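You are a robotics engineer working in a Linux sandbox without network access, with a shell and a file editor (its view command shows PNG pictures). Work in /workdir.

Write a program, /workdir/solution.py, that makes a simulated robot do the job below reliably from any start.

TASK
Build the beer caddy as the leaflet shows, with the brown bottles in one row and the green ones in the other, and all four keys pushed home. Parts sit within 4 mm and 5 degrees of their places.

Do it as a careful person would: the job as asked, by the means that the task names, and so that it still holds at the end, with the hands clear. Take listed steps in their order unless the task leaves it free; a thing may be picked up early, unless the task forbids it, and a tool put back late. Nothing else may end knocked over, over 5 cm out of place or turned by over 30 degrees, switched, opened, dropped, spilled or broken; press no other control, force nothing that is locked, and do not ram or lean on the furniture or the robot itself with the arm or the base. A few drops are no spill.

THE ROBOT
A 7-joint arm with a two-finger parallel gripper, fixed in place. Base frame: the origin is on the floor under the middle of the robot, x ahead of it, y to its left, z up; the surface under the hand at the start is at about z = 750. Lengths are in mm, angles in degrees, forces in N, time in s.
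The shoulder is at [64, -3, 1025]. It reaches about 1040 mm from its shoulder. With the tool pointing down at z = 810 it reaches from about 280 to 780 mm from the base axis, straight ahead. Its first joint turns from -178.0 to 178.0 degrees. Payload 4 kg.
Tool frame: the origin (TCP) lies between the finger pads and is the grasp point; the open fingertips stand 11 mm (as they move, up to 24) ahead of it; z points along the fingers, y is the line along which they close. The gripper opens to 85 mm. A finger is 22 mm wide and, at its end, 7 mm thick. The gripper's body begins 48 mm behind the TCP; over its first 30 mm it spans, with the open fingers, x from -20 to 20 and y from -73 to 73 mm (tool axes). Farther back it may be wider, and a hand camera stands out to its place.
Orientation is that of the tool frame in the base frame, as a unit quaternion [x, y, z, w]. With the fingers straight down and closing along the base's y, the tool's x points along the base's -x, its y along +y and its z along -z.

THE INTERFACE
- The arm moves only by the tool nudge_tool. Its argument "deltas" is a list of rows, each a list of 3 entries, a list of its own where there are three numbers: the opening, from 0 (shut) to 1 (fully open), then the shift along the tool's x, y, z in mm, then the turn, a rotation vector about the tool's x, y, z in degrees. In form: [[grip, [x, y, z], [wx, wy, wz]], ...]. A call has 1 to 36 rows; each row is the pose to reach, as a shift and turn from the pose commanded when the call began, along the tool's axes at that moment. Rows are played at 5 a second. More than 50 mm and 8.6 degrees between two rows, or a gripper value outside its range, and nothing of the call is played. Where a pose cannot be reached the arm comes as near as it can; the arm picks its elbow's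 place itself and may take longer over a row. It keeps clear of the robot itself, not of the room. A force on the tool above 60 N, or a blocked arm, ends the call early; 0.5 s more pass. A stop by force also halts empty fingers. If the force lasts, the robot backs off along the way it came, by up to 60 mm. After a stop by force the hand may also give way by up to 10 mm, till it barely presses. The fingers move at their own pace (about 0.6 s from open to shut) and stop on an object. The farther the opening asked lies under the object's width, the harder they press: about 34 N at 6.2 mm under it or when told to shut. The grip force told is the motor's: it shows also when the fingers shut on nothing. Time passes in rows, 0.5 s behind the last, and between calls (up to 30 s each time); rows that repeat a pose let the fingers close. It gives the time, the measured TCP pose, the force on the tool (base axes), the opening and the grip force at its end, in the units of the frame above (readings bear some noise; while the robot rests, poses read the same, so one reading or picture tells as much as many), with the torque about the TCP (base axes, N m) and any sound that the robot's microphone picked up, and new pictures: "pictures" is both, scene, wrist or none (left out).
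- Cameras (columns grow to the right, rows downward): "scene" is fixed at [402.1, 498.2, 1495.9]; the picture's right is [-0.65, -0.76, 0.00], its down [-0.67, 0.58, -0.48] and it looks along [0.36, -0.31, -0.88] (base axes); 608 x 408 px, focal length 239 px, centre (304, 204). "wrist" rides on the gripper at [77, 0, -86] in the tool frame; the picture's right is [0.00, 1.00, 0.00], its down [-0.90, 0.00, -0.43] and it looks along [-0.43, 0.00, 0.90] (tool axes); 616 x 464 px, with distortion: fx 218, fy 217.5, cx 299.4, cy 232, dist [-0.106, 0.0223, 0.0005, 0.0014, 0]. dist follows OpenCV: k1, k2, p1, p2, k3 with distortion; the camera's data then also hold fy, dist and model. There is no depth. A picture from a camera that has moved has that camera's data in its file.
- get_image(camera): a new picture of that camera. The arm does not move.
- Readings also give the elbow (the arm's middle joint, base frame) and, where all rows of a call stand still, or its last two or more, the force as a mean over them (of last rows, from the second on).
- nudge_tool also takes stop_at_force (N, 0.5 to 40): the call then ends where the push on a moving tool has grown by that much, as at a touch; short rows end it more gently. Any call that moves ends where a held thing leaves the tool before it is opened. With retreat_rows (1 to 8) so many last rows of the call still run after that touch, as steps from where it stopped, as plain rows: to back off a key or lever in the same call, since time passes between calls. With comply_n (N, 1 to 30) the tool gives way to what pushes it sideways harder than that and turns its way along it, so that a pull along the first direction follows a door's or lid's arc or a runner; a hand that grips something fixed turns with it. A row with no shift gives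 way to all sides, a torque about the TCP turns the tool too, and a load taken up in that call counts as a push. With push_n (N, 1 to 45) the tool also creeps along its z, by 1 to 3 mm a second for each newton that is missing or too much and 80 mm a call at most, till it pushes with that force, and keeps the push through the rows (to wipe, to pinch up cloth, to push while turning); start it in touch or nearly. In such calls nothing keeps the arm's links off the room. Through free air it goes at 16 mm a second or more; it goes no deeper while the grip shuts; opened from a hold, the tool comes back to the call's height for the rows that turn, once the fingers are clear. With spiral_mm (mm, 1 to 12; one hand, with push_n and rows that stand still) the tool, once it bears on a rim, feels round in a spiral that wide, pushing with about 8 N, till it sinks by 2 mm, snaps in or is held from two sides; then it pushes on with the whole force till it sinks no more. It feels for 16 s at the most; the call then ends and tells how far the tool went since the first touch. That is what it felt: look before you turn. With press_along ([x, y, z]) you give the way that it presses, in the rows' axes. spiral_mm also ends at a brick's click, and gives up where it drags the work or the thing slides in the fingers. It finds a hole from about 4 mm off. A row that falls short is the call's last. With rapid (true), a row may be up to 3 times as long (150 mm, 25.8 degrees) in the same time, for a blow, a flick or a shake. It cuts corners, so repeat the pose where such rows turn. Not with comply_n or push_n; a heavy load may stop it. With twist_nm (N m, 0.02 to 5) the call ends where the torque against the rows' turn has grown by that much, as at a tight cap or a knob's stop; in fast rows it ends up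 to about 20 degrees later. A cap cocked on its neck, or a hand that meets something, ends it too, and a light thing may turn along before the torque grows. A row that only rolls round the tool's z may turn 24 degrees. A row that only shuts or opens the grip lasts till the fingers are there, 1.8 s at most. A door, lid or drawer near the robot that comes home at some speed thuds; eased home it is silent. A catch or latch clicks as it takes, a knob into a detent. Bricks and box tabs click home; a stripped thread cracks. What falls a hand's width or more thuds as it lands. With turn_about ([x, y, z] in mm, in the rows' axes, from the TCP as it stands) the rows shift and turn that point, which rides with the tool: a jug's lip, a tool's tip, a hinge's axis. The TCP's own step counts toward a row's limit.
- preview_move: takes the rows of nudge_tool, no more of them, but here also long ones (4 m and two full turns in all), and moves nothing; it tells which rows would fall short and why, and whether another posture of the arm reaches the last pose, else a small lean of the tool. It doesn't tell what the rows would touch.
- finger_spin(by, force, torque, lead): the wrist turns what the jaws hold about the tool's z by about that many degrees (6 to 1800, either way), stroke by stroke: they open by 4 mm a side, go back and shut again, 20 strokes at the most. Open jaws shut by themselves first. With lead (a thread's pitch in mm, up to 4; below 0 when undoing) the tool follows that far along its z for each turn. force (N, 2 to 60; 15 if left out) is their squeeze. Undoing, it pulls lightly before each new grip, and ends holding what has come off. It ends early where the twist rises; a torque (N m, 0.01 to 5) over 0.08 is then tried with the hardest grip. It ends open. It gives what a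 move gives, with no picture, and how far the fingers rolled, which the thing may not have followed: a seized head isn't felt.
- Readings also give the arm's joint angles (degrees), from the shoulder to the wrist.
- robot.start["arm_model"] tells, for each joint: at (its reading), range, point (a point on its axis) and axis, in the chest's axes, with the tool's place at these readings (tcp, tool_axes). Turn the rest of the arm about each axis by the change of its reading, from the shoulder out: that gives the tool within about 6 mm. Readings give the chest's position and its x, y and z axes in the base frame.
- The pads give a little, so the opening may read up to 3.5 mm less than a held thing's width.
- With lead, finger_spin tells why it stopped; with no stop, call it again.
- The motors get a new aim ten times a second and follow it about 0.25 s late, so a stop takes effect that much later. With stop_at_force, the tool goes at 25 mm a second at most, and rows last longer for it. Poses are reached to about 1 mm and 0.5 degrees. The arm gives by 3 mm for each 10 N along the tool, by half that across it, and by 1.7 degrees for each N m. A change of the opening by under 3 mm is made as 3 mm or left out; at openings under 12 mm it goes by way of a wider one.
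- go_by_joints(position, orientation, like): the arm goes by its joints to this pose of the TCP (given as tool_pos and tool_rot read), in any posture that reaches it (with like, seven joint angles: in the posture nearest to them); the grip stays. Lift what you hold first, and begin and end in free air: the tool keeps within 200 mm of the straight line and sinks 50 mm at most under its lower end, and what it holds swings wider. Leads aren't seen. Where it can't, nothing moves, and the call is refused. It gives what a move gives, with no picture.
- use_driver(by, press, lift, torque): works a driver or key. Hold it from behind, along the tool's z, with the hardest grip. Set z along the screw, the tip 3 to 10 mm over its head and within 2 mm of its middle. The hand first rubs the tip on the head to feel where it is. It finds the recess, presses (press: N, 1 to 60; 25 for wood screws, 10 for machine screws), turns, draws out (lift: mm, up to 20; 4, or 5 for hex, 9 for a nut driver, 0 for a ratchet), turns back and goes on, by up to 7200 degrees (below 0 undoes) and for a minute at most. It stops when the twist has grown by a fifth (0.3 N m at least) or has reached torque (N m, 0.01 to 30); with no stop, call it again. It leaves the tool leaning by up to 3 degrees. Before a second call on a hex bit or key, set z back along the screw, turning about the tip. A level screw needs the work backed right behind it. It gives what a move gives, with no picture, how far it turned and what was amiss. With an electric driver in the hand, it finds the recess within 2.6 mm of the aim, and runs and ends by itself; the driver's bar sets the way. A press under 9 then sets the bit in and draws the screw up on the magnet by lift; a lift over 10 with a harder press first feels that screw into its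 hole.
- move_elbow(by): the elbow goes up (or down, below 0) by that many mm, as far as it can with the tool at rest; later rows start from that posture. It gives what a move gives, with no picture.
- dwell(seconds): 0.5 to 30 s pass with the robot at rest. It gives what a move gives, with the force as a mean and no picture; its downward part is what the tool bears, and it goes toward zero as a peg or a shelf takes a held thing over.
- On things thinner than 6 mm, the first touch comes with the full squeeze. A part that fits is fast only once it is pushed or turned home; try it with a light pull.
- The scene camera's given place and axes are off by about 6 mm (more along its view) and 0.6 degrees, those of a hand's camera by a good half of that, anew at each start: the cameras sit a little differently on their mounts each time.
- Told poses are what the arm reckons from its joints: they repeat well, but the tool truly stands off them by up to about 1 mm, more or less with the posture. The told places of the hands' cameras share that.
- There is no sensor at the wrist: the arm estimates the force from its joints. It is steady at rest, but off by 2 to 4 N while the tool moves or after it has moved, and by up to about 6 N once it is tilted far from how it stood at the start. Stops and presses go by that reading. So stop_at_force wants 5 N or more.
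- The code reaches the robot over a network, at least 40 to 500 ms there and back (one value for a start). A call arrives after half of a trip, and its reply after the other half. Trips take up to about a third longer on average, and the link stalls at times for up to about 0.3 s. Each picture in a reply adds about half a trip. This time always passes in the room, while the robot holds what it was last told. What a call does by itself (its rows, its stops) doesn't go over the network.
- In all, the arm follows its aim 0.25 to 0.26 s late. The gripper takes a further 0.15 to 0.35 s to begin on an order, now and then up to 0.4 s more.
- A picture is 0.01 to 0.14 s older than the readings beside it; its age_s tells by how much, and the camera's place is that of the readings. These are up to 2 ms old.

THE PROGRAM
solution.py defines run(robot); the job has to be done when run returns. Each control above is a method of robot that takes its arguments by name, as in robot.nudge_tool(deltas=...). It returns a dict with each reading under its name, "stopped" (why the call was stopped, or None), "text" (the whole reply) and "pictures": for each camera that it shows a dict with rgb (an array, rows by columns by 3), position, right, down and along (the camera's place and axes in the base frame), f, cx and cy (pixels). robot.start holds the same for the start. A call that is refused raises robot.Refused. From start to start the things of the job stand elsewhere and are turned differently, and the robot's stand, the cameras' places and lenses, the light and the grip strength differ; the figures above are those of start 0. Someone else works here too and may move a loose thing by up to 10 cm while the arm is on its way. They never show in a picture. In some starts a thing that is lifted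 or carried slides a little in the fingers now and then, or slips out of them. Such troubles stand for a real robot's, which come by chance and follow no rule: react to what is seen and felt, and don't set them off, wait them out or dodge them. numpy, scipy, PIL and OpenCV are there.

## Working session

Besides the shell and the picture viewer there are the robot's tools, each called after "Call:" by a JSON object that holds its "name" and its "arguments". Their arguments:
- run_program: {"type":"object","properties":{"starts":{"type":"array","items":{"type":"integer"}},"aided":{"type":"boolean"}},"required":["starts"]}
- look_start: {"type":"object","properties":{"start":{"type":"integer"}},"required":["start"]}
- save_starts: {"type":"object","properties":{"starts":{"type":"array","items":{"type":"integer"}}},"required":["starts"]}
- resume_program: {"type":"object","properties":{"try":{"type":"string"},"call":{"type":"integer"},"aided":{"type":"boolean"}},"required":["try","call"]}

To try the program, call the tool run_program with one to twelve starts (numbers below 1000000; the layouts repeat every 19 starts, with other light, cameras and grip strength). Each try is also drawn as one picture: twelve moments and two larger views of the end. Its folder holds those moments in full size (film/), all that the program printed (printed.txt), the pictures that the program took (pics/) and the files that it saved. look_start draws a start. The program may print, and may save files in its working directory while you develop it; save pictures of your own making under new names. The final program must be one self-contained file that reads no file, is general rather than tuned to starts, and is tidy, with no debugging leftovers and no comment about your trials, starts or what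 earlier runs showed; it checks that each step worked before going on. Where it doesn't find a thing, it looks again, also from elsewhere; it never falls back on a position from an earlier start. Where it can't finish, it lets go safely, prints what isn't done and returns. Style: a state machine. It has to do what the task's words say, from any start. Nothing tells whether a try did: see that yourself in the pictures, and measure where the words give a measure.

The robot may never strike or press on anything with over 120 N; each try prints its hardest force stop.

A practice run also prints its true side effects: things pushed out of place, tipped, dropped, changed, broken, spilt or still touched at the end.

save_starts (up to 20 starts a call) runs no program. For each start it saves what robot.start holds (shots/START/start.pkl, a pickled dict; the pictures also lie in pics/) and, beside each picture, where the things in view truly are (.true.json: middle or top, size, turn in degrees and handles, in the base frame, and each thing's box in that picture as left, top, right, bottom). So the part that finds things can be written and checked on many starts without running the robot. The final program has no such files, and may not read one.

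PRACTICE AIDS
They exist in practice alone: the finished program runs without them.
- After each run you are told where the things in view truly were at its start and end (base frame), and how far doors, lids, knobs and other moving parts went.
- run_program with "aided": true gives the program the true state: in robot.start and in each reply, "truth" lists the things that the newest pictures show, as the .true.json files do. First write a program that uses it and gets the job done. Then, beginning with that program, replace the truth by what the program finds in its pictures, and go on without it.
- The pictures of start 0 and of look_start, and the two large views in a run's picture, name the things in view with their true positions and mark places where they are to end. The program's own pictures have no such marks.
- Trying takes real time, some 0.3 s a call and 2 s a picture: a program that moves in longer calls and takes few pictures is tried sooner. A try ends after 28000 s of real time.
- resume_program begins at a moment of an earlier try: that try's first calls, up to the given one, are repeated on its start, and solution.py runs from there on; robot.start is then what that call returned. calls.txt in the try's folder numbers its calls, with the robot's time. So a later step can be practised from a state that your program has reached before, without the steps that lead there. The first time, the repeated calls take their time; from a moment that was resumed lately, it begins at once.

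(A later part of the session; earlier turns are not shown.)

Call:
{"name": "run_program", "arguments": {"starts": [76,77,78,79,80,81,82,83,84,85], "aided": true}}

```text
start 76: the program ran to its end; ended at 349 s after 131 calls; force stops 0; side effects: caddy key2 is still touched; picture: runs/032_start76/film.png
truly, at the start (base frame, mm): caddy floor middle [512.0, 131.0, 763.0], turned 25.0 degrees; caddy end middle [528.0, -337.0, 892.0], turned -95.0 degrees; caddy side middle [536.0, -250.0, 798.0], turned -5.0 degrees; short divider middle [468.0, -111.0, 788.0], turned -95.0 degrees; caddy end middle [532.0, -294.0, 892.0], turned -95.0 degrees; caddy side middle [540.0, -206.0, 798.0], turned -5.0 degrees; short divider middle [627.0, -125.0, 788.0], turned -95.0 degrees; long divider middle [544.0, -162.0, 790.0], turned -5.0 degrees; caddy handle middle [528.0, 378.0, 778.0], turned 1.0 degrees; wedge key middle [545.0, 341.0, 780.0], turned 67.0 degrees; wedge key middle [439.0, 284.0, 772.0], turned -126.0 degrees; wedge key middle [448.0, 329.0, 780.0], turned 47.0 degrees; wedge key middle [717.0, 402.0, 772.0], turned -33.0 degrees; amber ale bottle middle [447.0, 447.0, 853.0], turned -144.0 degrees; amber ale bottle middle [527.0, 447.0, 853.0], turned -89.0 degrees; amber ale bottle middle [632.0, 448.0, 853.0], turned -89.0 degrees
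truly, at the end (base frame, mm): caddy floor middle [521.0, 103.0, 763.0], turned 80.0 degrees; caddy end middle [503.0, 2.0, 884.0], turned -100.0 degrees; caddy side middle [536.0, -250.0, 798.0], turned -5.0 degrees; short divider middle [468.0, -111.0, 788.0], turned -95.0 degrees; caddy end middle [539.0, 204.0, 884.0], turned -100.0 degrees; caddy side middle [540.0, -206.0, 798.0], turned -5.0 degrees; short divider middle [627.0, -125.0, 788.0], turned -95.0 degrees; long divider middle [544.0, -162.0, 790.0], turned -5.0 degrees; caddy handle middle [528.0, 378.0, 778.0], turned 1.0 degrees; wedge key middle [545.0, 341.0, 780.0], turned 67.0 degrees; wedge key middle [439.0, 284.0, 772.0], turned -126.0 degrees; wedge key middle [448.0, 329.0, 825.0], turned 47.0 degrees; wedge key middle [717.0, 402.0, 772.0], turned -33.0 degrees; amber ale bottle middle [447.0, 447.0, 853.0], turned -144.0 degrees; amber ale bottle middle [527.0, 447.0, 853.0], turned -89.0 degrees; amber ale bottle middle [632.0, 448.0, 853.0], turned -89.0 degrees
fort)
  File "solution.py", line 2070, in roadmap_route
    nodes = [start, goal] + [T for T in via_poses((start, goal), count, steady) if reach_room([T]) > 4 and clear(T)]
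                                        ~~~~~~~~~^^^^^^^^^^^^^^^^^^^^^^^^^^^^^^
  File "solution.py", line 2040, in via_poses
    via = turn(*outward) @ blend(T, toward, [np.clip(chance.uniform(-steady, 2), 0, 1)])[0]
                                                                    ^^^^^^^
TypeError: The numpy boolean negative, the `-` operator, is not supported, use the `~` operator or the logical_not function instead.

 self.stages(self.way()[0])
  File "solution.py", line 2168, in stages
    found = route(arm.aim, arm.roll, goal, space or Space(self.world.bodies(carried)), int(round(arm.width)), load, table)
  File "solution.py", line 2110, in route
    rows = roadmap_route(start, roll, goal, clearance, risk, *effort)
  File "solution.py", line 2070, in roadmap_route
    nodes = [start, goal] + [T for T in via_poses((start, goal), count, steady) if reach_room([T]) > 4 and clear(T)]
                                        ~~~~~~~~~^^^^^^^^^^^^^^^^^^^^^^^^^^^^^^
  File "solution.py", line 2040, in via_poses
    via = turn(*outward) @ blend(T, toward, [np.clip(chance.uniform(-steady, 2), 0, 1)])[0]
                                                                    ^^^^^^^
TypeError: The numpy boolean negative, the `-` operator, is not supported, use the `~` operator or the logical_not function instead.

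start 77: the program ran to its end; ended at 289 s after 126 calls; force stops 0; side effects: caddy key3 is still touched; picture: runs/032_start77/film.png
truly, at the start (base frame, mm): caddy floor middle [518.0, -25.0, 763.0], turned -30.0 degrees; caddy end middle [488.0, -414.0, 892.0], turned -85.0 degrees; caddy side middle [480.0, -327.0, 798.0], turned 5.0 degrees; short divider middle [390.0, -201.0, 788.0], turned -85.0 degrees; caddy end middle [484.0, -370.0, 892.0], turned -85.0 degrees; caddy side middle [477.0, -283.0, 798.0], turned 5.0 degrees; short divider middle [549.0, -188.0, 788.0], turned -85.0 degrees; long divider middle [473.0, -239.0, 790.0], turned 5.0 degrees; caddy handle middle [502.0, 276.0, 778.0], turned -1.0 degrees; wedge key middle [573.0, 316.0, 780.0], turned 153.0 degrees; wedge key middle [335.0, 255.0, 772.0], turned 88.0 degrees; wedge key middle [572.0, 163.0, 757.0], turned -53.0 degrees; wedge key middle [621.0, 170.0, 772.0], turned -37.0 degrees; amber ale bottle middle [407.0, 338.0, 853.0], turned -73.0 degrees; amber ale bottle middle [503.0, 345.0, 853.0], turned -91.0 degrees; amber ale bottle middle [639.0, 344.0, 853.0], turned 72.0 degrees
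truly, at the end (base frame, mm): caddy floor middle [424.0, 9.0, 763.0], turned -90.0 degrees; caddy end middle [425.0, -93.0, 884.0], turned -90.0 degrees; caddy side middle [480.0, -327.0, 798.0], turned 5.0 degrees; short divider middle [390.0, -201.0, 788.0], turned -85.0 degrees; caddy end middle [423.0, 112.0, 884.0], turned -90.0 degrees; caddy side middle [477.0, -283.0, 798.0], turned 5.0 degrees; short divider middle [549.0, -189.0, 788.0], turned -85.0 degrees; long divider middle [473.0, -239.0, 790.0], turned 5.0 degrees; caddy handle middle [502.0, 276.0, 778.0], turned -1.0 degrees; wedge key middle [573.0, 316.0, 780.0], turned 153.0 degrees; wedge key middle [335.0, 255.0, 772.0], turned 88.0 degrees; wedge key middle [572.0, 163.0, 757.0], turned -53.0 degrees; wedge key middle [621.0, 170.0, 817.0], turned -37.0 degrees; amber ale bottle middle [407.0, 338.0, 853.0], turned -73.0 degrees; amber ale bottle middle [503.0, 345.0, 853.0], turned -91.0 degrees; amber ale bottle middle [639.0, 344.0, 853.0], turned 72.0 degrees
fort)
  File "solution.py", line 2070, in roadmap_route
    nodes = [start, goal] + [T for T in via_poses((start, goal), count, steady) if reach_room([T]) > 4 and clear(T)]
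                                        ~~~~~~~~~^^^^^^^^^^^^^^^^^^^^^^^^^^^^^^
  File "solution.py", line 2040, in via_poses
    via = turn(*outward) @ blend(T, toward, [np.clip(chance.uniform(-steady, 2), 0, 1)])[0]
                                                                    ^^^^^^^
TypeError: The numpy boolean negative, the `-` operator, is not supported, use the `~` operator or the logical_not function instead.

 self.stages(self.way()[0])
  File "solution.py", line 2168, in stages
    found = route(arm.aim, arm.roll, goal, space or Space(self.world.bodies(carried)), int(round(arm.width)), load, table)
  File "solution.py", line 2110, in route
    rows = roadmap_route(start, roll, goal, clearance, risk, *effort)
  File "solution.py", line 2070, in roadmap_route
    nodes = [start, goal] + [T for T in via_poses((start, goal), count, steady) if reach_room([T]) > 4 and clear(T)]
                                        ~~~~~~~~~^^^^^^^^^^^^^^^^^^^^^^^^^^^^^^
  File "solution.py", line 2040, in via_poses
    via = turn(*outward) @ blend(T, toward, [np.clip(chance.uniform(-steady, 2), 0, 1)])[0]
                                                                    ^^^^^^^
TypeError: The numpy boolean negative, the `-` operator, is not supported, use the `~` operator or the logical_not function instead.

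start 78: the program ran to its end; ended at 280 s after 124 calls; force stops 0; side effects: caddy key3 is still touched; picture: runs/032_start78/film.png
truly, at the start (base frame, mm): caddy floor middle [513.0, -92.0, 763.0], turned 36.0 degrees; caddy end middle [506.0, -487.0, 892.0], turned -88.0 degrees; caddy side middle [502.0, -399.0, 798.0], turned 2.0 degrees; short divider middle [418.0, -270.0, 788.0], turned -88.0 degrees; caddy end middle [504.0, -443.0, 892.0], turned -88.0 degrees; caddy side middle [501.0, -355.0, 798.0], turned 2.0 degrees; short divider middle [578.0, -265.0, 788.0], turned -88.0 degrees; long divider middle [499.0, -311.0, 790.0], turned 2.0 degrees; caddy handle middle [480.0, 221.0, 778.0], turned 0.0 degrees; wedge key middle [564.0, 116.0, 761.0], turned 20.0 degrees; wedge key middle [398.0, 186.0, 780.0], turned 94.0 degrees; wedge key middle [520.0, 167.0, 782.0], turned -90.0 degrees; wedge key middle [637.0, 116.0, 772.0], turned 5.0 degrees; amber ale bottle middle [375.0, 290.0, 853.0], turned -90.0 degrees; amber ale bottle middle [480.0, 290.0, 853.0], turned -90.0 degrees; amber ale bottle middle [762.0, 296.0, 777.0], turned 84.0 degrees
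truly, at the end (base frame, mm): caddy floor middle [446.0, -51.0, 763.0], turned 90.0 degrees; caddy end middle [447.0, -154.0, 884.0], turned -90.0 degrees; caddy side middle [502.0, -399.0, 798.0], turned 2.0 degrees; short divider middle [418.0, -270.0, 788.0], turned -88.0 degrees; caddy end middle [445.0, 51.0, 884.0], turned -90.0 degrees; caddy side middle [501.0, -355.0, 798.0], turned 2.0 degrees; short divider middle [578.0, -265.0, 788.0], turned -88.0 degrees; long divider middle [499.0, -311.0, 790.0], turned 2.0 degrees; caddy handle middle [480.0, 221.0, 778.0], turned 0.0 degrees; wedge key middle [564.0, 116.0, 761.0], turned 20.0 degrees; wedge key middle [637.0, 117.0, 817.0], turned 5.0 degrees; amber ale bottle middle [375.0, 290.0, 853.0], turned -90.0 degrees; amber ale bottle middle [480.0, 290.0, 853.0], turned -90.0 degrees; amber ale bottle middle [762.0, 296.0, 777.0], turned 84.0 degrees; pale ale bottle middle [395.0, 397.0, 853.0], turned 105.0 degrees; pale ale bottle middle [480.0, 377.0, 853.0], turned -90.0 degrees
fort)
  File "solution.py", line 2070, in roadmap_route
    nodes = [start, goal] + [T for T in via_poses((start, goal), count, steady) if reach_room([T]) > 4 and clear(T)]
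                                        ~~~~~~~~~^^^^^^^^^^^^^^^^^^^^^^^^^^^^^^
  File "solution.py", line 2040, in via_poses
    via = turn(*outward) @ blend(T, toward, [np.clip(chance.uniform(-steady, 2), 0, 1)])[0]
                                                                    ^^^^^^^
TypeError: The numpy boolean negative, the `-` operator, is not supported, use the `~` operator or the logical_not function instead.

 self.stages(self.way()[0])
  File "solution.py", line 2168, in stages
    found = route(arm.aim, arm.roll, goal, space or Space(self.world.bodies(carried)), int(round(arm.width)), load, table)
  File "solution.py", line 2110, in route
    rows = roadmap_route(start, roll, goal, clearance, risk, *effort)
  File "solution.py", line 2070, in roadmap_route
    nodes = [start, goal] + [T for T in via_poses((start, goal), count, steady) if reach_room([T]) > 4 and clear(T)]
                                        ~~~~~~~~~^^^^^^^^^^^^^^^^^^^^^^^^^^^^^^
  File "solution.py", line 2040, in via_poses
    via = turn(*outward) @ blend(T, toward, [np.clip(chance.uniform(-steady, 2), 0, 1)])[0]
                                                                    ^^^^^^^
TypeError: The numpy boolean negative, the `-` operator, is not supported, use the `~` operator or the logical_not function instead.

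start 79: the program ran to its end; ended at 124 s after 43 calls; force stops 0; side effects: caddy key1 is still touched; picture: runs/032_start79/film.png
truly, at the start (base frame, mm): caddy floor middle [611.0, 6.0, 763.0], turned -172.0 degrees; caddy end middle [563.0, -405.0, 892.0], turned -96.0 degrees; caddy side middle [571.0, -317.0, 798.0], turned -6.0 degrees; short divider middle [505.0, -178.0, 788.0], turned -96.0 degrees; caddy end middle [567.0, -361.0, 892.0], turned -96.0 degrees; caddy side middle [576.0, -274.0, 798.0], turned -6.0 degrees; short divider middle [664.0, -194.0, 788.0], turned -96.0 degrees; long divider middle [580.0, -230.0, 790.0], turned -6.0 degrees; caddy handle middle [580.0, 279.0, 778.0], turned -2.0 degrees; wedge key middle [588.0, 207.0, 780.0], turned -179.0 degrees; wedge key middle [483.0, 161.0, 757.0], turned 117.0 degrees; wedge key middle [658.0, 200.0, 769.0], turned 72.0 degrees; wedge key middle [732.0, 198.0, 780.0], turned -82.0 degrees; amber ale bottle middle [478.0, 352.0, 853.0], turned -92.0 degrees; amber ale bottle middle [604.0, 338.0, 853.0], turned -96.0 degrees; amber ale bottle middle [704.0, 352.0, 853.0], turned -39.0 degrees
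truly, at the end (base frame, mm): caddy floor middle [611.0, 6.0, 763.0], turned -172.0 degrees; caddy end middle [563.0, -405.0, 892.0], turned -96.0 degrees; caddy side middle [571.0, -317.0, 798.0], turned -6.0 degrees; short divider middle [505.0, -178.0, 788.0], turned -96.0 degrees; caddy end middle [567.0, -361.0, 892.0], turned -96.0 degrees; caddy side middle [576.0, -274.0, 798.0], turned -6.0 degrees; short divider middle [664.0, -194.0, 788.0], turned -96.0 degrees; long divider middle [580.0, -230.0, 790.0], turned -6.0 degrees; caddy handle middle [580.0, 279.0, 778.0], turned -2.0 degrees; wedge key middle [588.0, 207.0, 780.0], turned -179.0 degrees; wedge key middle [483.0, 161.0, 802.0], turned 137.0 degrees; wedge key middle [658.0, 200.0, 769.0], turned 72.0 degrees; wedge key middle [732.0, 198.0, 780.0], turned -82.0 degrees; amber ale bottle middle [478.0, 352.0, 853.0], turned -92.0 degrees; amber ale bottle middle [604.0, 338.0, 853.0], turned -96.0 degrees; amber ale bottle middle [704.0, 352.0, 853.0], turned -39.0 degrees
fort)
  File "solution.py", line 2070, in roadmap_route
    nodes = [start, goal] + [T for T in via_poses((start, goal), count, steady) if reach_room([T]) > 4 and clear(T)]
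                                        ~~~~~~~~~^^^^^^^^^^^^^^^^^^^^^^^^^^^^^^
  File "solution.py", line 2040, in via_poses
    via = turn(*outward) @ blend(T, toward, [np.clip(chance.uniform(-steady, 2), 0, 1)])[0]
                                                                    ^^^^^^^
TypeError: The numpy boolean negative, the `-` operator, is not supported, use the `~` operator or the logical_not function instead.

 self.stages(self.way()[0])
  File "solution.py", line 2168, in stages
    found = route(arm.aim, arm.roll, goal, space or Space(self.world.bodies(carried)), int(round(arm.width)), load, table)
  File "solution.py", line 2110, in route
    rows = roadmap_route(start, roll, goal, clearance, risk, *effort)
  File "solution.py", line 2070, in roadmap_route
    nodes = [start, goal] + [T for T in via_poses((start, goal), count, steady) if reach_room([T]) > 4 and clear(T)]
                                        ~~~~~~~~~^^^^^^^^^^^^^^^^^^^^^^^^^^^^^^
  File "solution.py", line 2040, in via_poses
    via = turn(*outward) @ blend(T, toward, [np.clip(chance.uniform(-steady, 2), 0, 1)])[0]
                                                                    ^^^^^^^
TypeError: The numpy boolean negative, the `-` operator, is not supported, use the `~` operator or the logical_not function instead.

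start 80: the program ran to its end; ended at 302 s after 128 calls; force stops 0; side effects: caddy key3 is still touched; picture: runs/032_start80/film.png
truly, at the start (base frame, mm): caddy floor middle [527.0, -99.0, 763.0], turned 92.0 degrees; caddy end middle [481.0, -526.0, 892.0], turned -88.0 degrees; caddy side middle [479.0, -438.0, 798.0], turned 2.0 degrees; short divider middle [395.0, -308.0, 788.0], turned -88.0 degrees; caddy end middle [480.0, -482.0, 892.0], turned -88.0 degrees; caddy side middle [477.0, -394.0, 798.0], turned 2.0 degrees; short divider middle [555.0, -304.0, 788.0], turned -88.0 degrees; long divider middle [476.0, -350.0, 790.0], turned 2.0 degrees; caddy handle middle [473.0, 183.0, 778.0], turned 0.0 degrees; wedge key middle [353.0, 129.0, 782.0], turned -90.0 degrees; wedge key middle [550.0, 248.0, 780.0], turned -172.0 degrees; wedge key middle [395.0, 103.0, 780.0], turned 107.0 degrees; wedge key middle [659.0, 149.0, 772.0], turned -94.0 degrees; amber ale bottle middle [328.0, 256.0, 853.0], turned 160.0 degrees; amber ale bottle middle [473.0, 252.0, 853.0], turned -90.0 degrees; amber ale bottle middle [551.0, 110.0, 853.0], turned -54.0 degrees
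truly, at the end (base frame, mm): caddy floor middle [444.0, -94.0, 763.0], turned 91.0 degrees; caddy end middle [446.0, -197.0, 884.0], turned -89.0 degrees; caddy side middle [479.0, -438.0, 798.0], turned 2.0 degrees; short divider middle [395.0, -308.0, 788.0], turned -88.0 degrees; caddy end middle [443.0, 8.0, 884.0], turned -89.0 degrees; caddy side middle [477.0, -394.0, 798.0], turned 2.0 degrees; short divider middle [555.0, -304.0, 788.0], turned -88.0 degrees; long divider middle [476.0, -350.0, 790.0], turned 2.0 degrees; caddy handle middle [473.0, 183.0, 778.0], turned 0.0 degrees; wedge key middle [353.0, 129.0, 782.0], turned -90.0 degrees; wedge key middle [550.0, 248.0, 780.0], turned -172.0 degrees; wedge key middle [395.0, 103.0, 780.0], turned 107.0 degrees; wedge key middle [660.0, 149.0, 817.0], turned -94.0 degrees; amber ale bottle middle [328.0, 256.0, 853.0], turned 160.0 degrees; amber ale bottle middle [473.0, 252.0, 853.0], turned -90.0 degrees; amber ale bottle middle [551.0, 110.0, 853.0], turned -54.0 degrees
fort)
  File "solution.py", line 2070, in roadmap_route
    nodes = [start, goal] + [T for T in via_poses((start, goal), count, steady) if reach_room([T]) > 4 and clear(T)]
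                                        ~~~~~~~~~^^^^^^^^^^^^^^^^^^^^^^^^^^^^^^
  File "solution.py", line 2040, in via_poses
    via = turn(*outward) @ blend(T, toward, [np.clip(chance.uniform(-steady, 2), 0, 1)])[0]
                                                                    ^^^^^^^
TypeError: The numpy boolean negative, the `-` operator, is not supported, use the `~` operator or the logical_not function instead.

 self.stages(self.way()[0])
  File "solution.py", line 2168, in stages
    found = route(arm.aim, arm.roll, goal, space or Space(self.world.bodies(carried)), int(round(arm.width)), load, table)
  File "solution.py", line 2110, in route
    rows = roadmap_route(start, roll, goal, clearance, risk, *effort)
  File "solution.py", line 2070, in roadmap_route
    nodes = [start, goal] + [T for T in via_poses((start, goal), count, steady) if reach_room([T]) > 4 and clear(T)]
                                        ~~~~~~~~~^^^^^^^^^^^^^^^^^^^^^^^^^^^^^^
  File "solution.py", line 2040, in via_poses
    via = turn(*outward) @ blend(T, toward, [np.clip(chance.uniform(-steady, 2), 0, 1)])[0]
                                                                    ^^^^^^^
TypeError: The numpy boolean negative, the `-` operator, is not supported, use the `~` operator or the logical_not function instead.

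start 81: the program ran to its end; ended at 298 s after 127 calls; force stops 0; side effects: caddy key0 is still touched; picture: runs/032_start81/film.png
truly, at the start (base frame, mm): caddy floor middle [541.0, -53.0, 763.0], turned -20.0 degrees; caddy end middle [498.0, -483.0, 892.0], turned -89.0 degrees; caddy side middle [497.0, -395.0, 798.0], turned 1.0 degrees; short divider middle [415.0, -264.0, 788.0], turned -89.0 degrees; caddy end middle [498.0, -439.0, 892.0], turned -89.0 degrees; caddy side middle [496.0, -351.0, 798.0], turned 1.0 degrees; short divider middle [575.0, -262.0, 788.0], turned -89.0 degrees; long divider middle [496.0, -307.0, 790.0], turned 1.0 degrees; caddy handle middle [480.0, 221.0, 778.0], turned 0.0 degrees; wedge key middle [556.0, 184.0, 780.0], turned 160.0 degrees; wedge key middle [481.0, 164.0, 780.0], turned 73.0 degrees; wedge key middle [281.0, 210.0, 761.0], turned 100.0 degrees; wedge key middle [669.0, 144.0, 772.0], turned 124.0 degrees; amber ale bottle middle [324.0, 297.0, 853.0], turned 171.0 degrees; amber ale bottle middle [455.0, 300.0, 853.0], turned 56.0 degrees; amber ale bottle middle [566.0, 286.0, 853.0], turned 95.0 degrees
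truly, at the end (base frame, mm): caddy floor middle [445.0, -57.0, 763.0], turned -90.0 degrees; caddy end middle [446.0, -160.0, 884.0], turned -90.0 degrees; caddy side middle [497.0, -395.0, 798.0], turned 1.0 degrees; short divider middle [415.0, -264.0, 788.0], turned -89.0 degrees; caddy end middle [444.0, 45.0, 884.0], turned -90.0 degrees; caddy side middle [496.0, -351.0, 798.0], turned 1.0 degrees; short divider middle [575.0, -262.0, 788.0], turned -89.0 degrees; long divider middle [496.0, -307.0, 790.0], turned 1.0 degrees; caddy handle middle [480.0, 221.0, 778.0], turned 0.0 degrees; wedge key middle [556.0, 185.0, 824.0], turned 161.0 degrees; wedge key middle [481.0, 164.0, 780.0], turned 73.0 degrees; wedge key middle [281.0, 210.0, 761.0], turned 100.0 degrees; wedge key middle [669.0, 144.0, 772.0], turned 124.0 degrees; amber ale bottle middle [324.0, 297.0, 853.0], turned 171.0 degrees; amber ale bottle middle [455.0, 300.0, 853.0], turned 56.0 degrees; amber ale bottle middle [566.0, 286.0, 853.0], turned 95.0 degrees
fort)
  File "solution.py", line 2070, in roadmap_route
    nodes = [start, goal] + [T for T in via_poses((start, goal), count, steady) if reach_room([T]) > 4 and clear(T)]
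                                        ~~~~~~~~~^^^^^^^^^^^^^^^^^^^^^^^^^^^^^^
  File "solution.py", line 2040, in via_poses
    via = turn(*outward) @ blend(T, toward, [np.clip(chance.uniform(-steady, 2), 0, 1)])[0]
                                                                    ^^^^^^^
TypeError: The numpy boolean negative, the `-` operator, is not supported, use the `~` operator or the logical_not function instead.

 self.stages(self.way()[0])
  File "solution.py", line 2168, in stages
    found = route(arm.aim, arm.roll, goal, space or Space(self.world.bodies(carried)), int(round(arm.width)), load, table)
  File "solution.py", line 2110, in route
    rows = roadmap_route(start, roll, goal, clearance, risk, *effort)
  File "solution.py", line 2070, in roadmap_route
    nodes = [start, goal] + [T for T in via_poses((start, goal), count, steady) if reach_room([T]) > 4 and clear(T)]
                                        ~~~~~~~~~^^^^^^^^^^^^^^^^^^^^^^^^^^^^^^
  File "solution.py", line 2040, in via_poses
    via = turn(*outward) @ blend(T, toward, [np.clip(chance.uniform(-steady, 2), 0, 1)])[0]
                                                                    ^^^^^^^
TypeError: The numpy boolean negative, the `-` operator, is not supported, use the `~` operator or the logical_not function instead.

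start 82: the program ran to its end; ended at 342 s after 129 calls; force stops 0; side effects: caddy key3 is still touched; picture: runs/032_start82/film.png
truly, at the start (base frame, mm): caddy floor middle [416.0, -146.0, 763.0], turned 29.0 degrees; caddy end middle [506.0, -536.0, 892.0], turned -89.0 degrees; caddy side middle [504.0, -448.0, 798.0], turned 1.0 degrees; short divider middle [421.0, -318.0, 788.0], turned -89.0 degrees; caddy end middle [505.0, -492.0, 892.0], turned -89.0 degrees; caddy side middle [503.0, -404.0, 798.0], turned 1.0 degrees; short divider middle [581.0, -314.0, 788.0], turned -89.0 degrees; long divider middle [502.0, -360.0, 790.0], turned 1.0 degrees; caddy handle middle [480.0, 171.0, 778.0], turned 0.0 degrees; wedge key middle [351.0, 84.0, 772.0], turned 0.0 degrees; wedge key middle [426.0, 247.0, 780.0], turned 154.0 degrees; wedge key middle [469.0, 91.0, 780.0], turned -32.0 degrees; wedge key middle [662.0, 175.0, 772.0], turned 97.0 degrees; amber ale bottle middle [375.0, 240.0, 853.0], turned -90.0 degrees; amber ale bottle middle [480.0, 240.0, 853.0], turned -90.0 degrees; amber ale bottle middle [615.0, 239.0, 853.0], turned 176.0 degrees
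truly, at the end (base frame, mm): caddy floor middle [470.0, -114.0, 763.0], turned 90.0 degrees; caddy end middle [471.0, -216.0, 884.0], turned -90.0 degrees; caddy side middle [504.0, -448.0, 798.0], turned 1.0 degrees; short divider middle [421.0, -318.0, 788.0], turned -89.0 degrees; caddy end middle [470.0, -11.0, 884.0], turned -90.0 degrees; caddy side middle [503.0, -404.0, 798.0], turned 1.0 degrees; short divider middle [581.0, -314.0, 788.0], turned -89.0 degrees; long divider middle [502.0, -360.0, 790.0], turned 1.0 degrees; caddy handle middle [480.0, 171.0, 778.0], turned 0.0 degrees; wedge key middle [351.0, 84.0, 772.0], turned 0.0 degrees; wedge key middle [426.0, 247.0, 780.0], turned 154.0 degrees; wedge key middle [469.0, 91.0, 780.0], turned -32.0 degrees; wedge key middle [663.0, 175.0, 818.0], turned 99.0 degrees; amber ale bottle middle [375.0, 240.0, 853.0], turned -90.0 degrees; amber ale bottle middle [480.0, 240.0, 853.0], turned -90.0 degrees; amber ale bottle middle [615.0, 239.0, 853.0], turned 176.0 degrees
fort)
  File "solution.py", line 2070, in roadmap_route
    nodes = [start, goal] + [T for T in via_poses((start, goal), count, steady) if reach_room([T]) > 4 and clear(T)]
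                                        ~~~~~~~~~^^^^^^^^^^^^^^^^^^^^^^^^^^^^^^
  File "solution.py", line 2040, in via_poses
    via = turn(*outward) @ blend(T, toward, [np.clip(chance.uniform(-steady, 2), 0, 1)])[0]
                                                                    ^^^^^^^
TypeError: The numpy boolean negative, the `-` operator, is not supported, use the `~` operator or the logical_not function instead.

 self.stages(self.way()[0])
  File "solution.py", line 2168, in stages
    found = route(arm.aim, arm.roll, goal, space or Space(self.world.bodies(carried)), int(round(arm.width)), load, table)
  File "solution.py", line 2110, in route
    rows = roadmap_route(start, roll, goal, clearance, risk, *effort)
  File "solution.py", line 2070, in roadmap_route
    nodes = [start, goal] + [T for T in via_poses((start, goal), count, steady) if reach_room([T]) > 4 and clear(T)]
                                        ~~~~~~~~~^^^^^^^^^^^^^^^^^^^^^^^^^^^^^^
  File "solution.py", line 2040, in via_poses
    via = turn(*outward) @ blend(T, toward, [np.clip(chance.uniform(-steady, 2), 0, 1)])[0]
                                                                    ^^^^^^^
TypeError: The numpy boolean negative, the `-` operator, is not supported, use the `~` operator or the logical_not function instead.

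start 83: the program ran to its end; ended at 356 s after 146 calls; force stops 0; side effects: caddy key3 is still touched; picture: runs/032_start83/film.png
truly, at the start (base frame, mm): caddy floor middle [591.0, -41.0, 763.0], turned 17.0 degrees; caddy end middle [517.0, -470.0, 892.0], turned -91.0 degrees; caddy side middle [519.0, -382.0, 798.0], turned -1.0 degrees; short divider middle [442.0, -248.0, 788.0], turned -91.0 degrees; caddy end middle [518.0, -426.0, 892.0], turned -91.0 degrees; caddy side middle [520.0, -338.0, 798.0], turned -1.0 degrees; short divider middle [602.0, -251.0, 788.0], turned -91.0 degrees; long divider middle [521.0, -294.0, 790.0], turned -1.0 degrees; caddy handle middle [530.0, 221.0, 778.0], turned 0.0 degrees; wedge key middle [361.0, 299.0, 772.0], turned -136.0 degrees; wedge key middle [373.0, 107.0, 757.0], turned 77.0 degrees; wedge key middle [605.0, 131.0, 762.0], turned 57.0 degrees; wedge key middle [708.0, 169.0, 772.0], turned -81.0 degrees; amber ale bottle middle [425.0, 290.0, 853.0], turned -90.0 degrees; amber ale bottle middle [450.0, 156.0, 853.0], turned -142.0 degrees; amber ale bottle middle [635.0, 290.0, 853.0], turned -90.0 degrees
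truly, at the end (base frame, mm): caddy floor middle [496.0, -46.0, 763.0], turned -89.0 degrees; caddy end middle [495.0, 57.0, 884.0], turned -89.0 degrees; caddy side middle [519.0, -382.0, 798.0], turned -1.0 degrees; short divider middle [442.0, -248.0, 788.0], turned -91.0 degrees; caddy end middle [497.0, -148.0, 884.0], turned -89.0 degrees; caddy side middle [520.0, -338.0, 798.0], turned -1.0 degrees; short divider middle [602.0, -251.0, 788.0], turned -91.0 degrees; long divider middle [521.0, -294.0, 790.0], turned -1.0 degrees; caddy handle middle [530.0, 221.0, 778.0], turned 0.0 degrees; wedge key middle [361.0, 299.0, 772.0], turned -136.0 degrees; wedge key middle [373.0, 107.0, 757.0], turned 77.0 degrees; wedge key middle [605.0, 131.0, 762.0], turned 57.0 degrees; wedge key middle [708.0, 169.0, 817.0], turned -81.0 degrees; amber ale bottle middle [425.0, 290.0, 853.0], turned -90.0 degrees; amber ale bottle middle [429.0, 501.0, 845.0], turned -108.0 degrees; amber ale bottle middle [635.0, 290.0, 853.0], turned -90.0 degrees
fort)
  File "solution.py", line 2070, in roadmap_route
    nodes = [start, goal] + [T for T in via_poses((start, goal), count, steady) if reach_room([T]) > 4 and clear(T)]
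                                        ~~~~~~~~~^^^^^^^^^^^^^^^^^^^^^^^^^^^^^^
  File "solution.py", line 2040, in via_poses
    via = turn(*outward) @ blend(T, toward, [np.clip(chance.uniform(-steady, 2), 0, 1)])[0]
                                                                    ^^^^^^^
TypeError: The numpy boolean negative, the `-` operator, is not supported, use the `~` operator or the logical_not function instead.

 self.stages(self.way()[0])
  File "solution.py", line 2168, in stages
    found = route(arm.aim, arm.roll, goal, space or Space(self.world.bodies(carried)), int(round(arm.width)), load, table)
  File "solution.py", line 2110, in route
    rows = roadmap_route(start, roll, goal, clearance, risk, *effort)
  File "solution.py", line 2070, in roadmap_route
    nodes = [start, goal] + [T for T in via_poses((start, goal), count, steady) if reach_room([T]) > 4 and clear(T)]
                                        ~~~~~~~~~^^^^^^^^^^^^^^^^^^^^^^^^^^^^^^
  File "solution.py", line 2040, in via_poses
    via = turn(*outward) @ blend(T, toward, [np.clip(chance.uniform(-steady, 2), 0, 1)])[0]
                                                                    ^^^^^^^
TypeError: The numpy boolean negative, the `-` operator, is not supported, use the `~` operator or the logical_not function instead.

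start 84: the program ran to its end; ended at 297 s after 129 calls; force stops 0; side effects: caddy key3 is still touched; picture: runs/032_start84/film.png
truly, at the start (base frame, mm): caddy floor middle [537.0, -16.0, 763.0], turned 177.0 degrees; caddy end middle [489.0, -462.0, 892.0], turned -95.0 degrees; caddy side middle [498.0, -374.0, 798.0], turned -5.0 degrees; short divider middle [430.0, -235.0, 788.0], turned -95.0 degrees; caddy end middle [494.0, -418.0, 892.0], turned -95.0 degrees; caddy side middle [502.0, -330.0, 798.0], turned -5.0 degrees; short divider middle [590.0, -250.0, 788.0], turned -95.0 degrees; long divider middle [506.0, -286.0, 790.0], turned -5.0 degrees; caddy handle middle [480.0, 221.0, 778.0], turned 0.0 degrees; wedge key middle [598.0, 132.0, 762.0], turned -90.0 degrees; wedge key middle [564.0, 159.0, 769.0], turned -74.0 degrees; wedge key middle [281.0, 128.0, 757.0], turned 22.0 degrees; wedge key middle [649.0, 117.0, 772.0], turned -50.0 degrees; amber ale bottle middle [336.0, 297.0, 853.0], turned -79.0 degrees; amber ale bottle middle [489.0, 302.0, 853.0], turned 103.0 degrees; amber ale bottle middle [585.0, 290.0, 853.0], turned -90.0 degrees
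truly, at the end (base frame, mm): caddy floor middle [470.0, -36.0, 763.0], turned 89.0 degrees; caddy end middle [468.0, -140.0, 884.0], turned -91.0 degrees; caddy side middle [498.0, -374.0, 798.0], turned -5.0 degrees; short divider middle [430.0, -235.0, 788.0], turned -95.0 degrees; caddy end middle [472.0, 66.0, 884.0], turned -91.0 degrees; caddy side middle [502.0, -330.0, 798.0], turned -5.0 degrees; short divider middle [590.0, -250.0, 788.0], turned -95.0 degrees; long divider middle [506.0, -286.0, 790.0], turned -5.0 degrees; caddy handle middle [480.0, 221.0, 778.0], turned 0.0 degrees; wedge key middle [598.0, 132.0, 762.0], turned -90.0 degrees; wedge key middle [564.0, 159.0, 769.0], turned -74.0 degrees; wedge key middle [281.0, 128.0, 757.0], turned 22.0 degrees; wedge key middle [650.0, 118.0, 817.0], turned -50.0 degrees; amber ale bottle middle [336.0, 297.0, 853.0], turned -79.0 degrees; amber ale bottle middle [489.0, 302.0, 853.0], turned 103.0 degrees; amber ale bottle middle [585.0, 290.0, 853.0], turned -90.0 degrees
fort)
  File "solution.py", line 2070, in roadmap_route
    nodes = [start, goal] + [T for T in via_poses((start, goal), count, steady) if reach_room([T]) > 4 and clear(T)]
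                                        ~~~~~~~~~^^^^^^^^^^^^^^^^^^^^^^^^^^^^^^
  File "solution.py", line 2040, in via_poses
    via = turn(*outward) @ blend(T, toward, [np.clip(chance.uniform(-steady, 2), 0, 1)])[0]
                                                                    ^^^^^^^
TypeError: The numpy boolean negative, the `-` operator, is not supported, use the `~` operator or the logical_not function instead.

 self.stages(self.way()[0])
  File "solution.py", line 2168, in stages
    found = route(arm.aim, arm.roll, goal, space or Space(self.world.bodies(carried)), int(round(arm.width)), load, table)
  File "solution.py", line 2110, in route
    rows = roadmap_route(start, roll, goal, clearance, risk, *effort)
  File "solution.py", line 2070, in roadmap_route
    nodes = [start, goal] + [T for T in via_poses((start, goal), count, steady) if reach_room([T]) > 4 and clear(T)]
                                        ~~~~~~~~~^^^^^^^^^^^^^^^^^^^^^^^^^^^^^^
  File "solution.py", line 2040, in via_poses
    via = turn(*outward) @ blend(T, toward, [np.clip(chance.uniform(-steady, 2), 0, 1)])[0]
                                                                    ^^^^^^^
TypeError: The numpy boolean negative, the `-` operator, is not supported, use the `~` operator or the logical_not function instead.

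start 85: the program ran to its end; ended at 317 s after 126 calls; force stops 0; side effects: caddy key3 is still touched; picture: runs/032_start85/film.png
truly, at the start (base frame, mm): caddy floor middle [519.0, 65.0, 763.0], turned 152.0 degrees; caddy end middle [496.0, -386.0, 892.0], turned -89.0 degrees; caddy side middle [494.0, -298.0, 798.0], turned 1.0 degrees; short divider middle [411.0, -168.0, 788.0], turned -89.0 degrees; caddy end middle [495.0, -342.0, 892.0], turned -89.0 degrees; caddy side middle [493.0, -254.0, 798.0], turned 1.0 degrees; short divider middle [571.0, -164.0, 788.0], turned -89.0 degrees; long divider middle [492.0, -210.0, 790.0], turned 1.0 degrees; caddy handle middle [479.0, 315.0, 778.0], turned 0.0 degrees; wedge key middle [517.0, 239.0, 782.0], turned -139.0 degrees; wedge key middle [554.0, 247.0, 780.0], turned 1.0 degrees; wedge key middle [651.0, 395.0, 772.0], turned -54.0 degrees; wedge key middle [690.0, 316.0, 772.0], turned 50.0 degrees; amber ale bottle middle [350.0, 395.0, 853.0], turned 100.0 degrees; amber ale bottle middle [460.0, 392.0, 853.0], turned -154.0 degrees; amber ale bottle middle [584.0, 384.0, 853.0], turned -90.0 degrees
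truly, at the end (base frame, mm): caddy floor middle [446.0, 48.0, 763.0], turned 90.0 degrees; caddy end middle [447.0, -55.0, 884.0], turned -90.0 degrees; caddy side middle [494.0, -298.0, 798.0], turned 1.0 degrees; short divider middle [411.0, -168.0, 788.0], turned -89.0 degrees; caddy end middle [446.0, 150.0, 884.0], turned -90.0 degrees; caddy side middle [493.0, -254.0, 798.0], turned 1.0 degrees; short divider middle [571.0, -164.0, 788.0], turned -89.0 degrees; long divider middle [492.0, -210.0, 790.0], turned 1.0 degrees; caddy handle middle [479.0, 315.0, 778.0], turned 0.0 degrees; wedge key middle [554.0, 247.0, 780.0], turned 1.0 degrees; wedge key middle [651.0, 395.0, 772.0], turned -54.0 degrees; wedge key middle [689.0, 317.0, 817.0], turned 48.0 degrees; amber ale bottle middle [350.0, 395.0, 853.0], turned 100.0 degrees; amber ale bottle middle [460.0, 392.0, 853.0], turned -154.0 degrees; amber ale bottle middle [584.0, 384.0, 853.0], turned -90.0 degrees; pale ale bottle middle [411.0, 474.0, 853.0], turned 90.0 degrees
fort)
  File "solution.py", line 2070, in roadmap_route
    nodes = [start, goal] + [T for T in via_poses((start, goal), count, steady) if reach_room([T]) > 4 and clear(T)]
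                                        ~~~~~~~~~^^^^^^^^^^^^^^^^^^^^^^^^^^^^^^
  File "solution.py", line 2040, in via_poses
    via = turn(*outward) @ blend(T, toward, [np.clip(chance.uniform(-steady, 2), 0, 1)])[0]
                                                                    ^^^^^^^
TypeError: The numpy boolean negative, the `-` operator, is not supported, use the `~` operator or the logical_not function instead.

 self.stages(self.way()[0])
  File "solution.py", line 2168, in stages
    found = route(arm.aim, arm.roll, goal, space or Space(self.world.bodies(carried)), int(round(arm.width)), load, table)
  File "solution.py", line 2110, in route
    rows = roadmap_route(start, roll, goal, clearance, risk, *effort)
  File "solution.py", line 2070, in roadmap_route
    nodes = [start, goal] + [T for T in via_poses((start, goal), count, steady) if reach_room([T]) > 4 and clear(T)]
                                        ~~~~~~~~~^^^^^^^^^^^^^^^^^^^^^^^^^^^^^^
  File "solution.py", line 2040, in via_poses
    via = turn(*outward) @ blend(T, toward, [np.clip(chance.uniform(-steady, 2), 0, 1)])[0]
                                                                    ^^^^^^^
TypeError: The numpy boolean negative, the `-` operator, is not supported, use the `~` operator or the logical_not function instead.
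```

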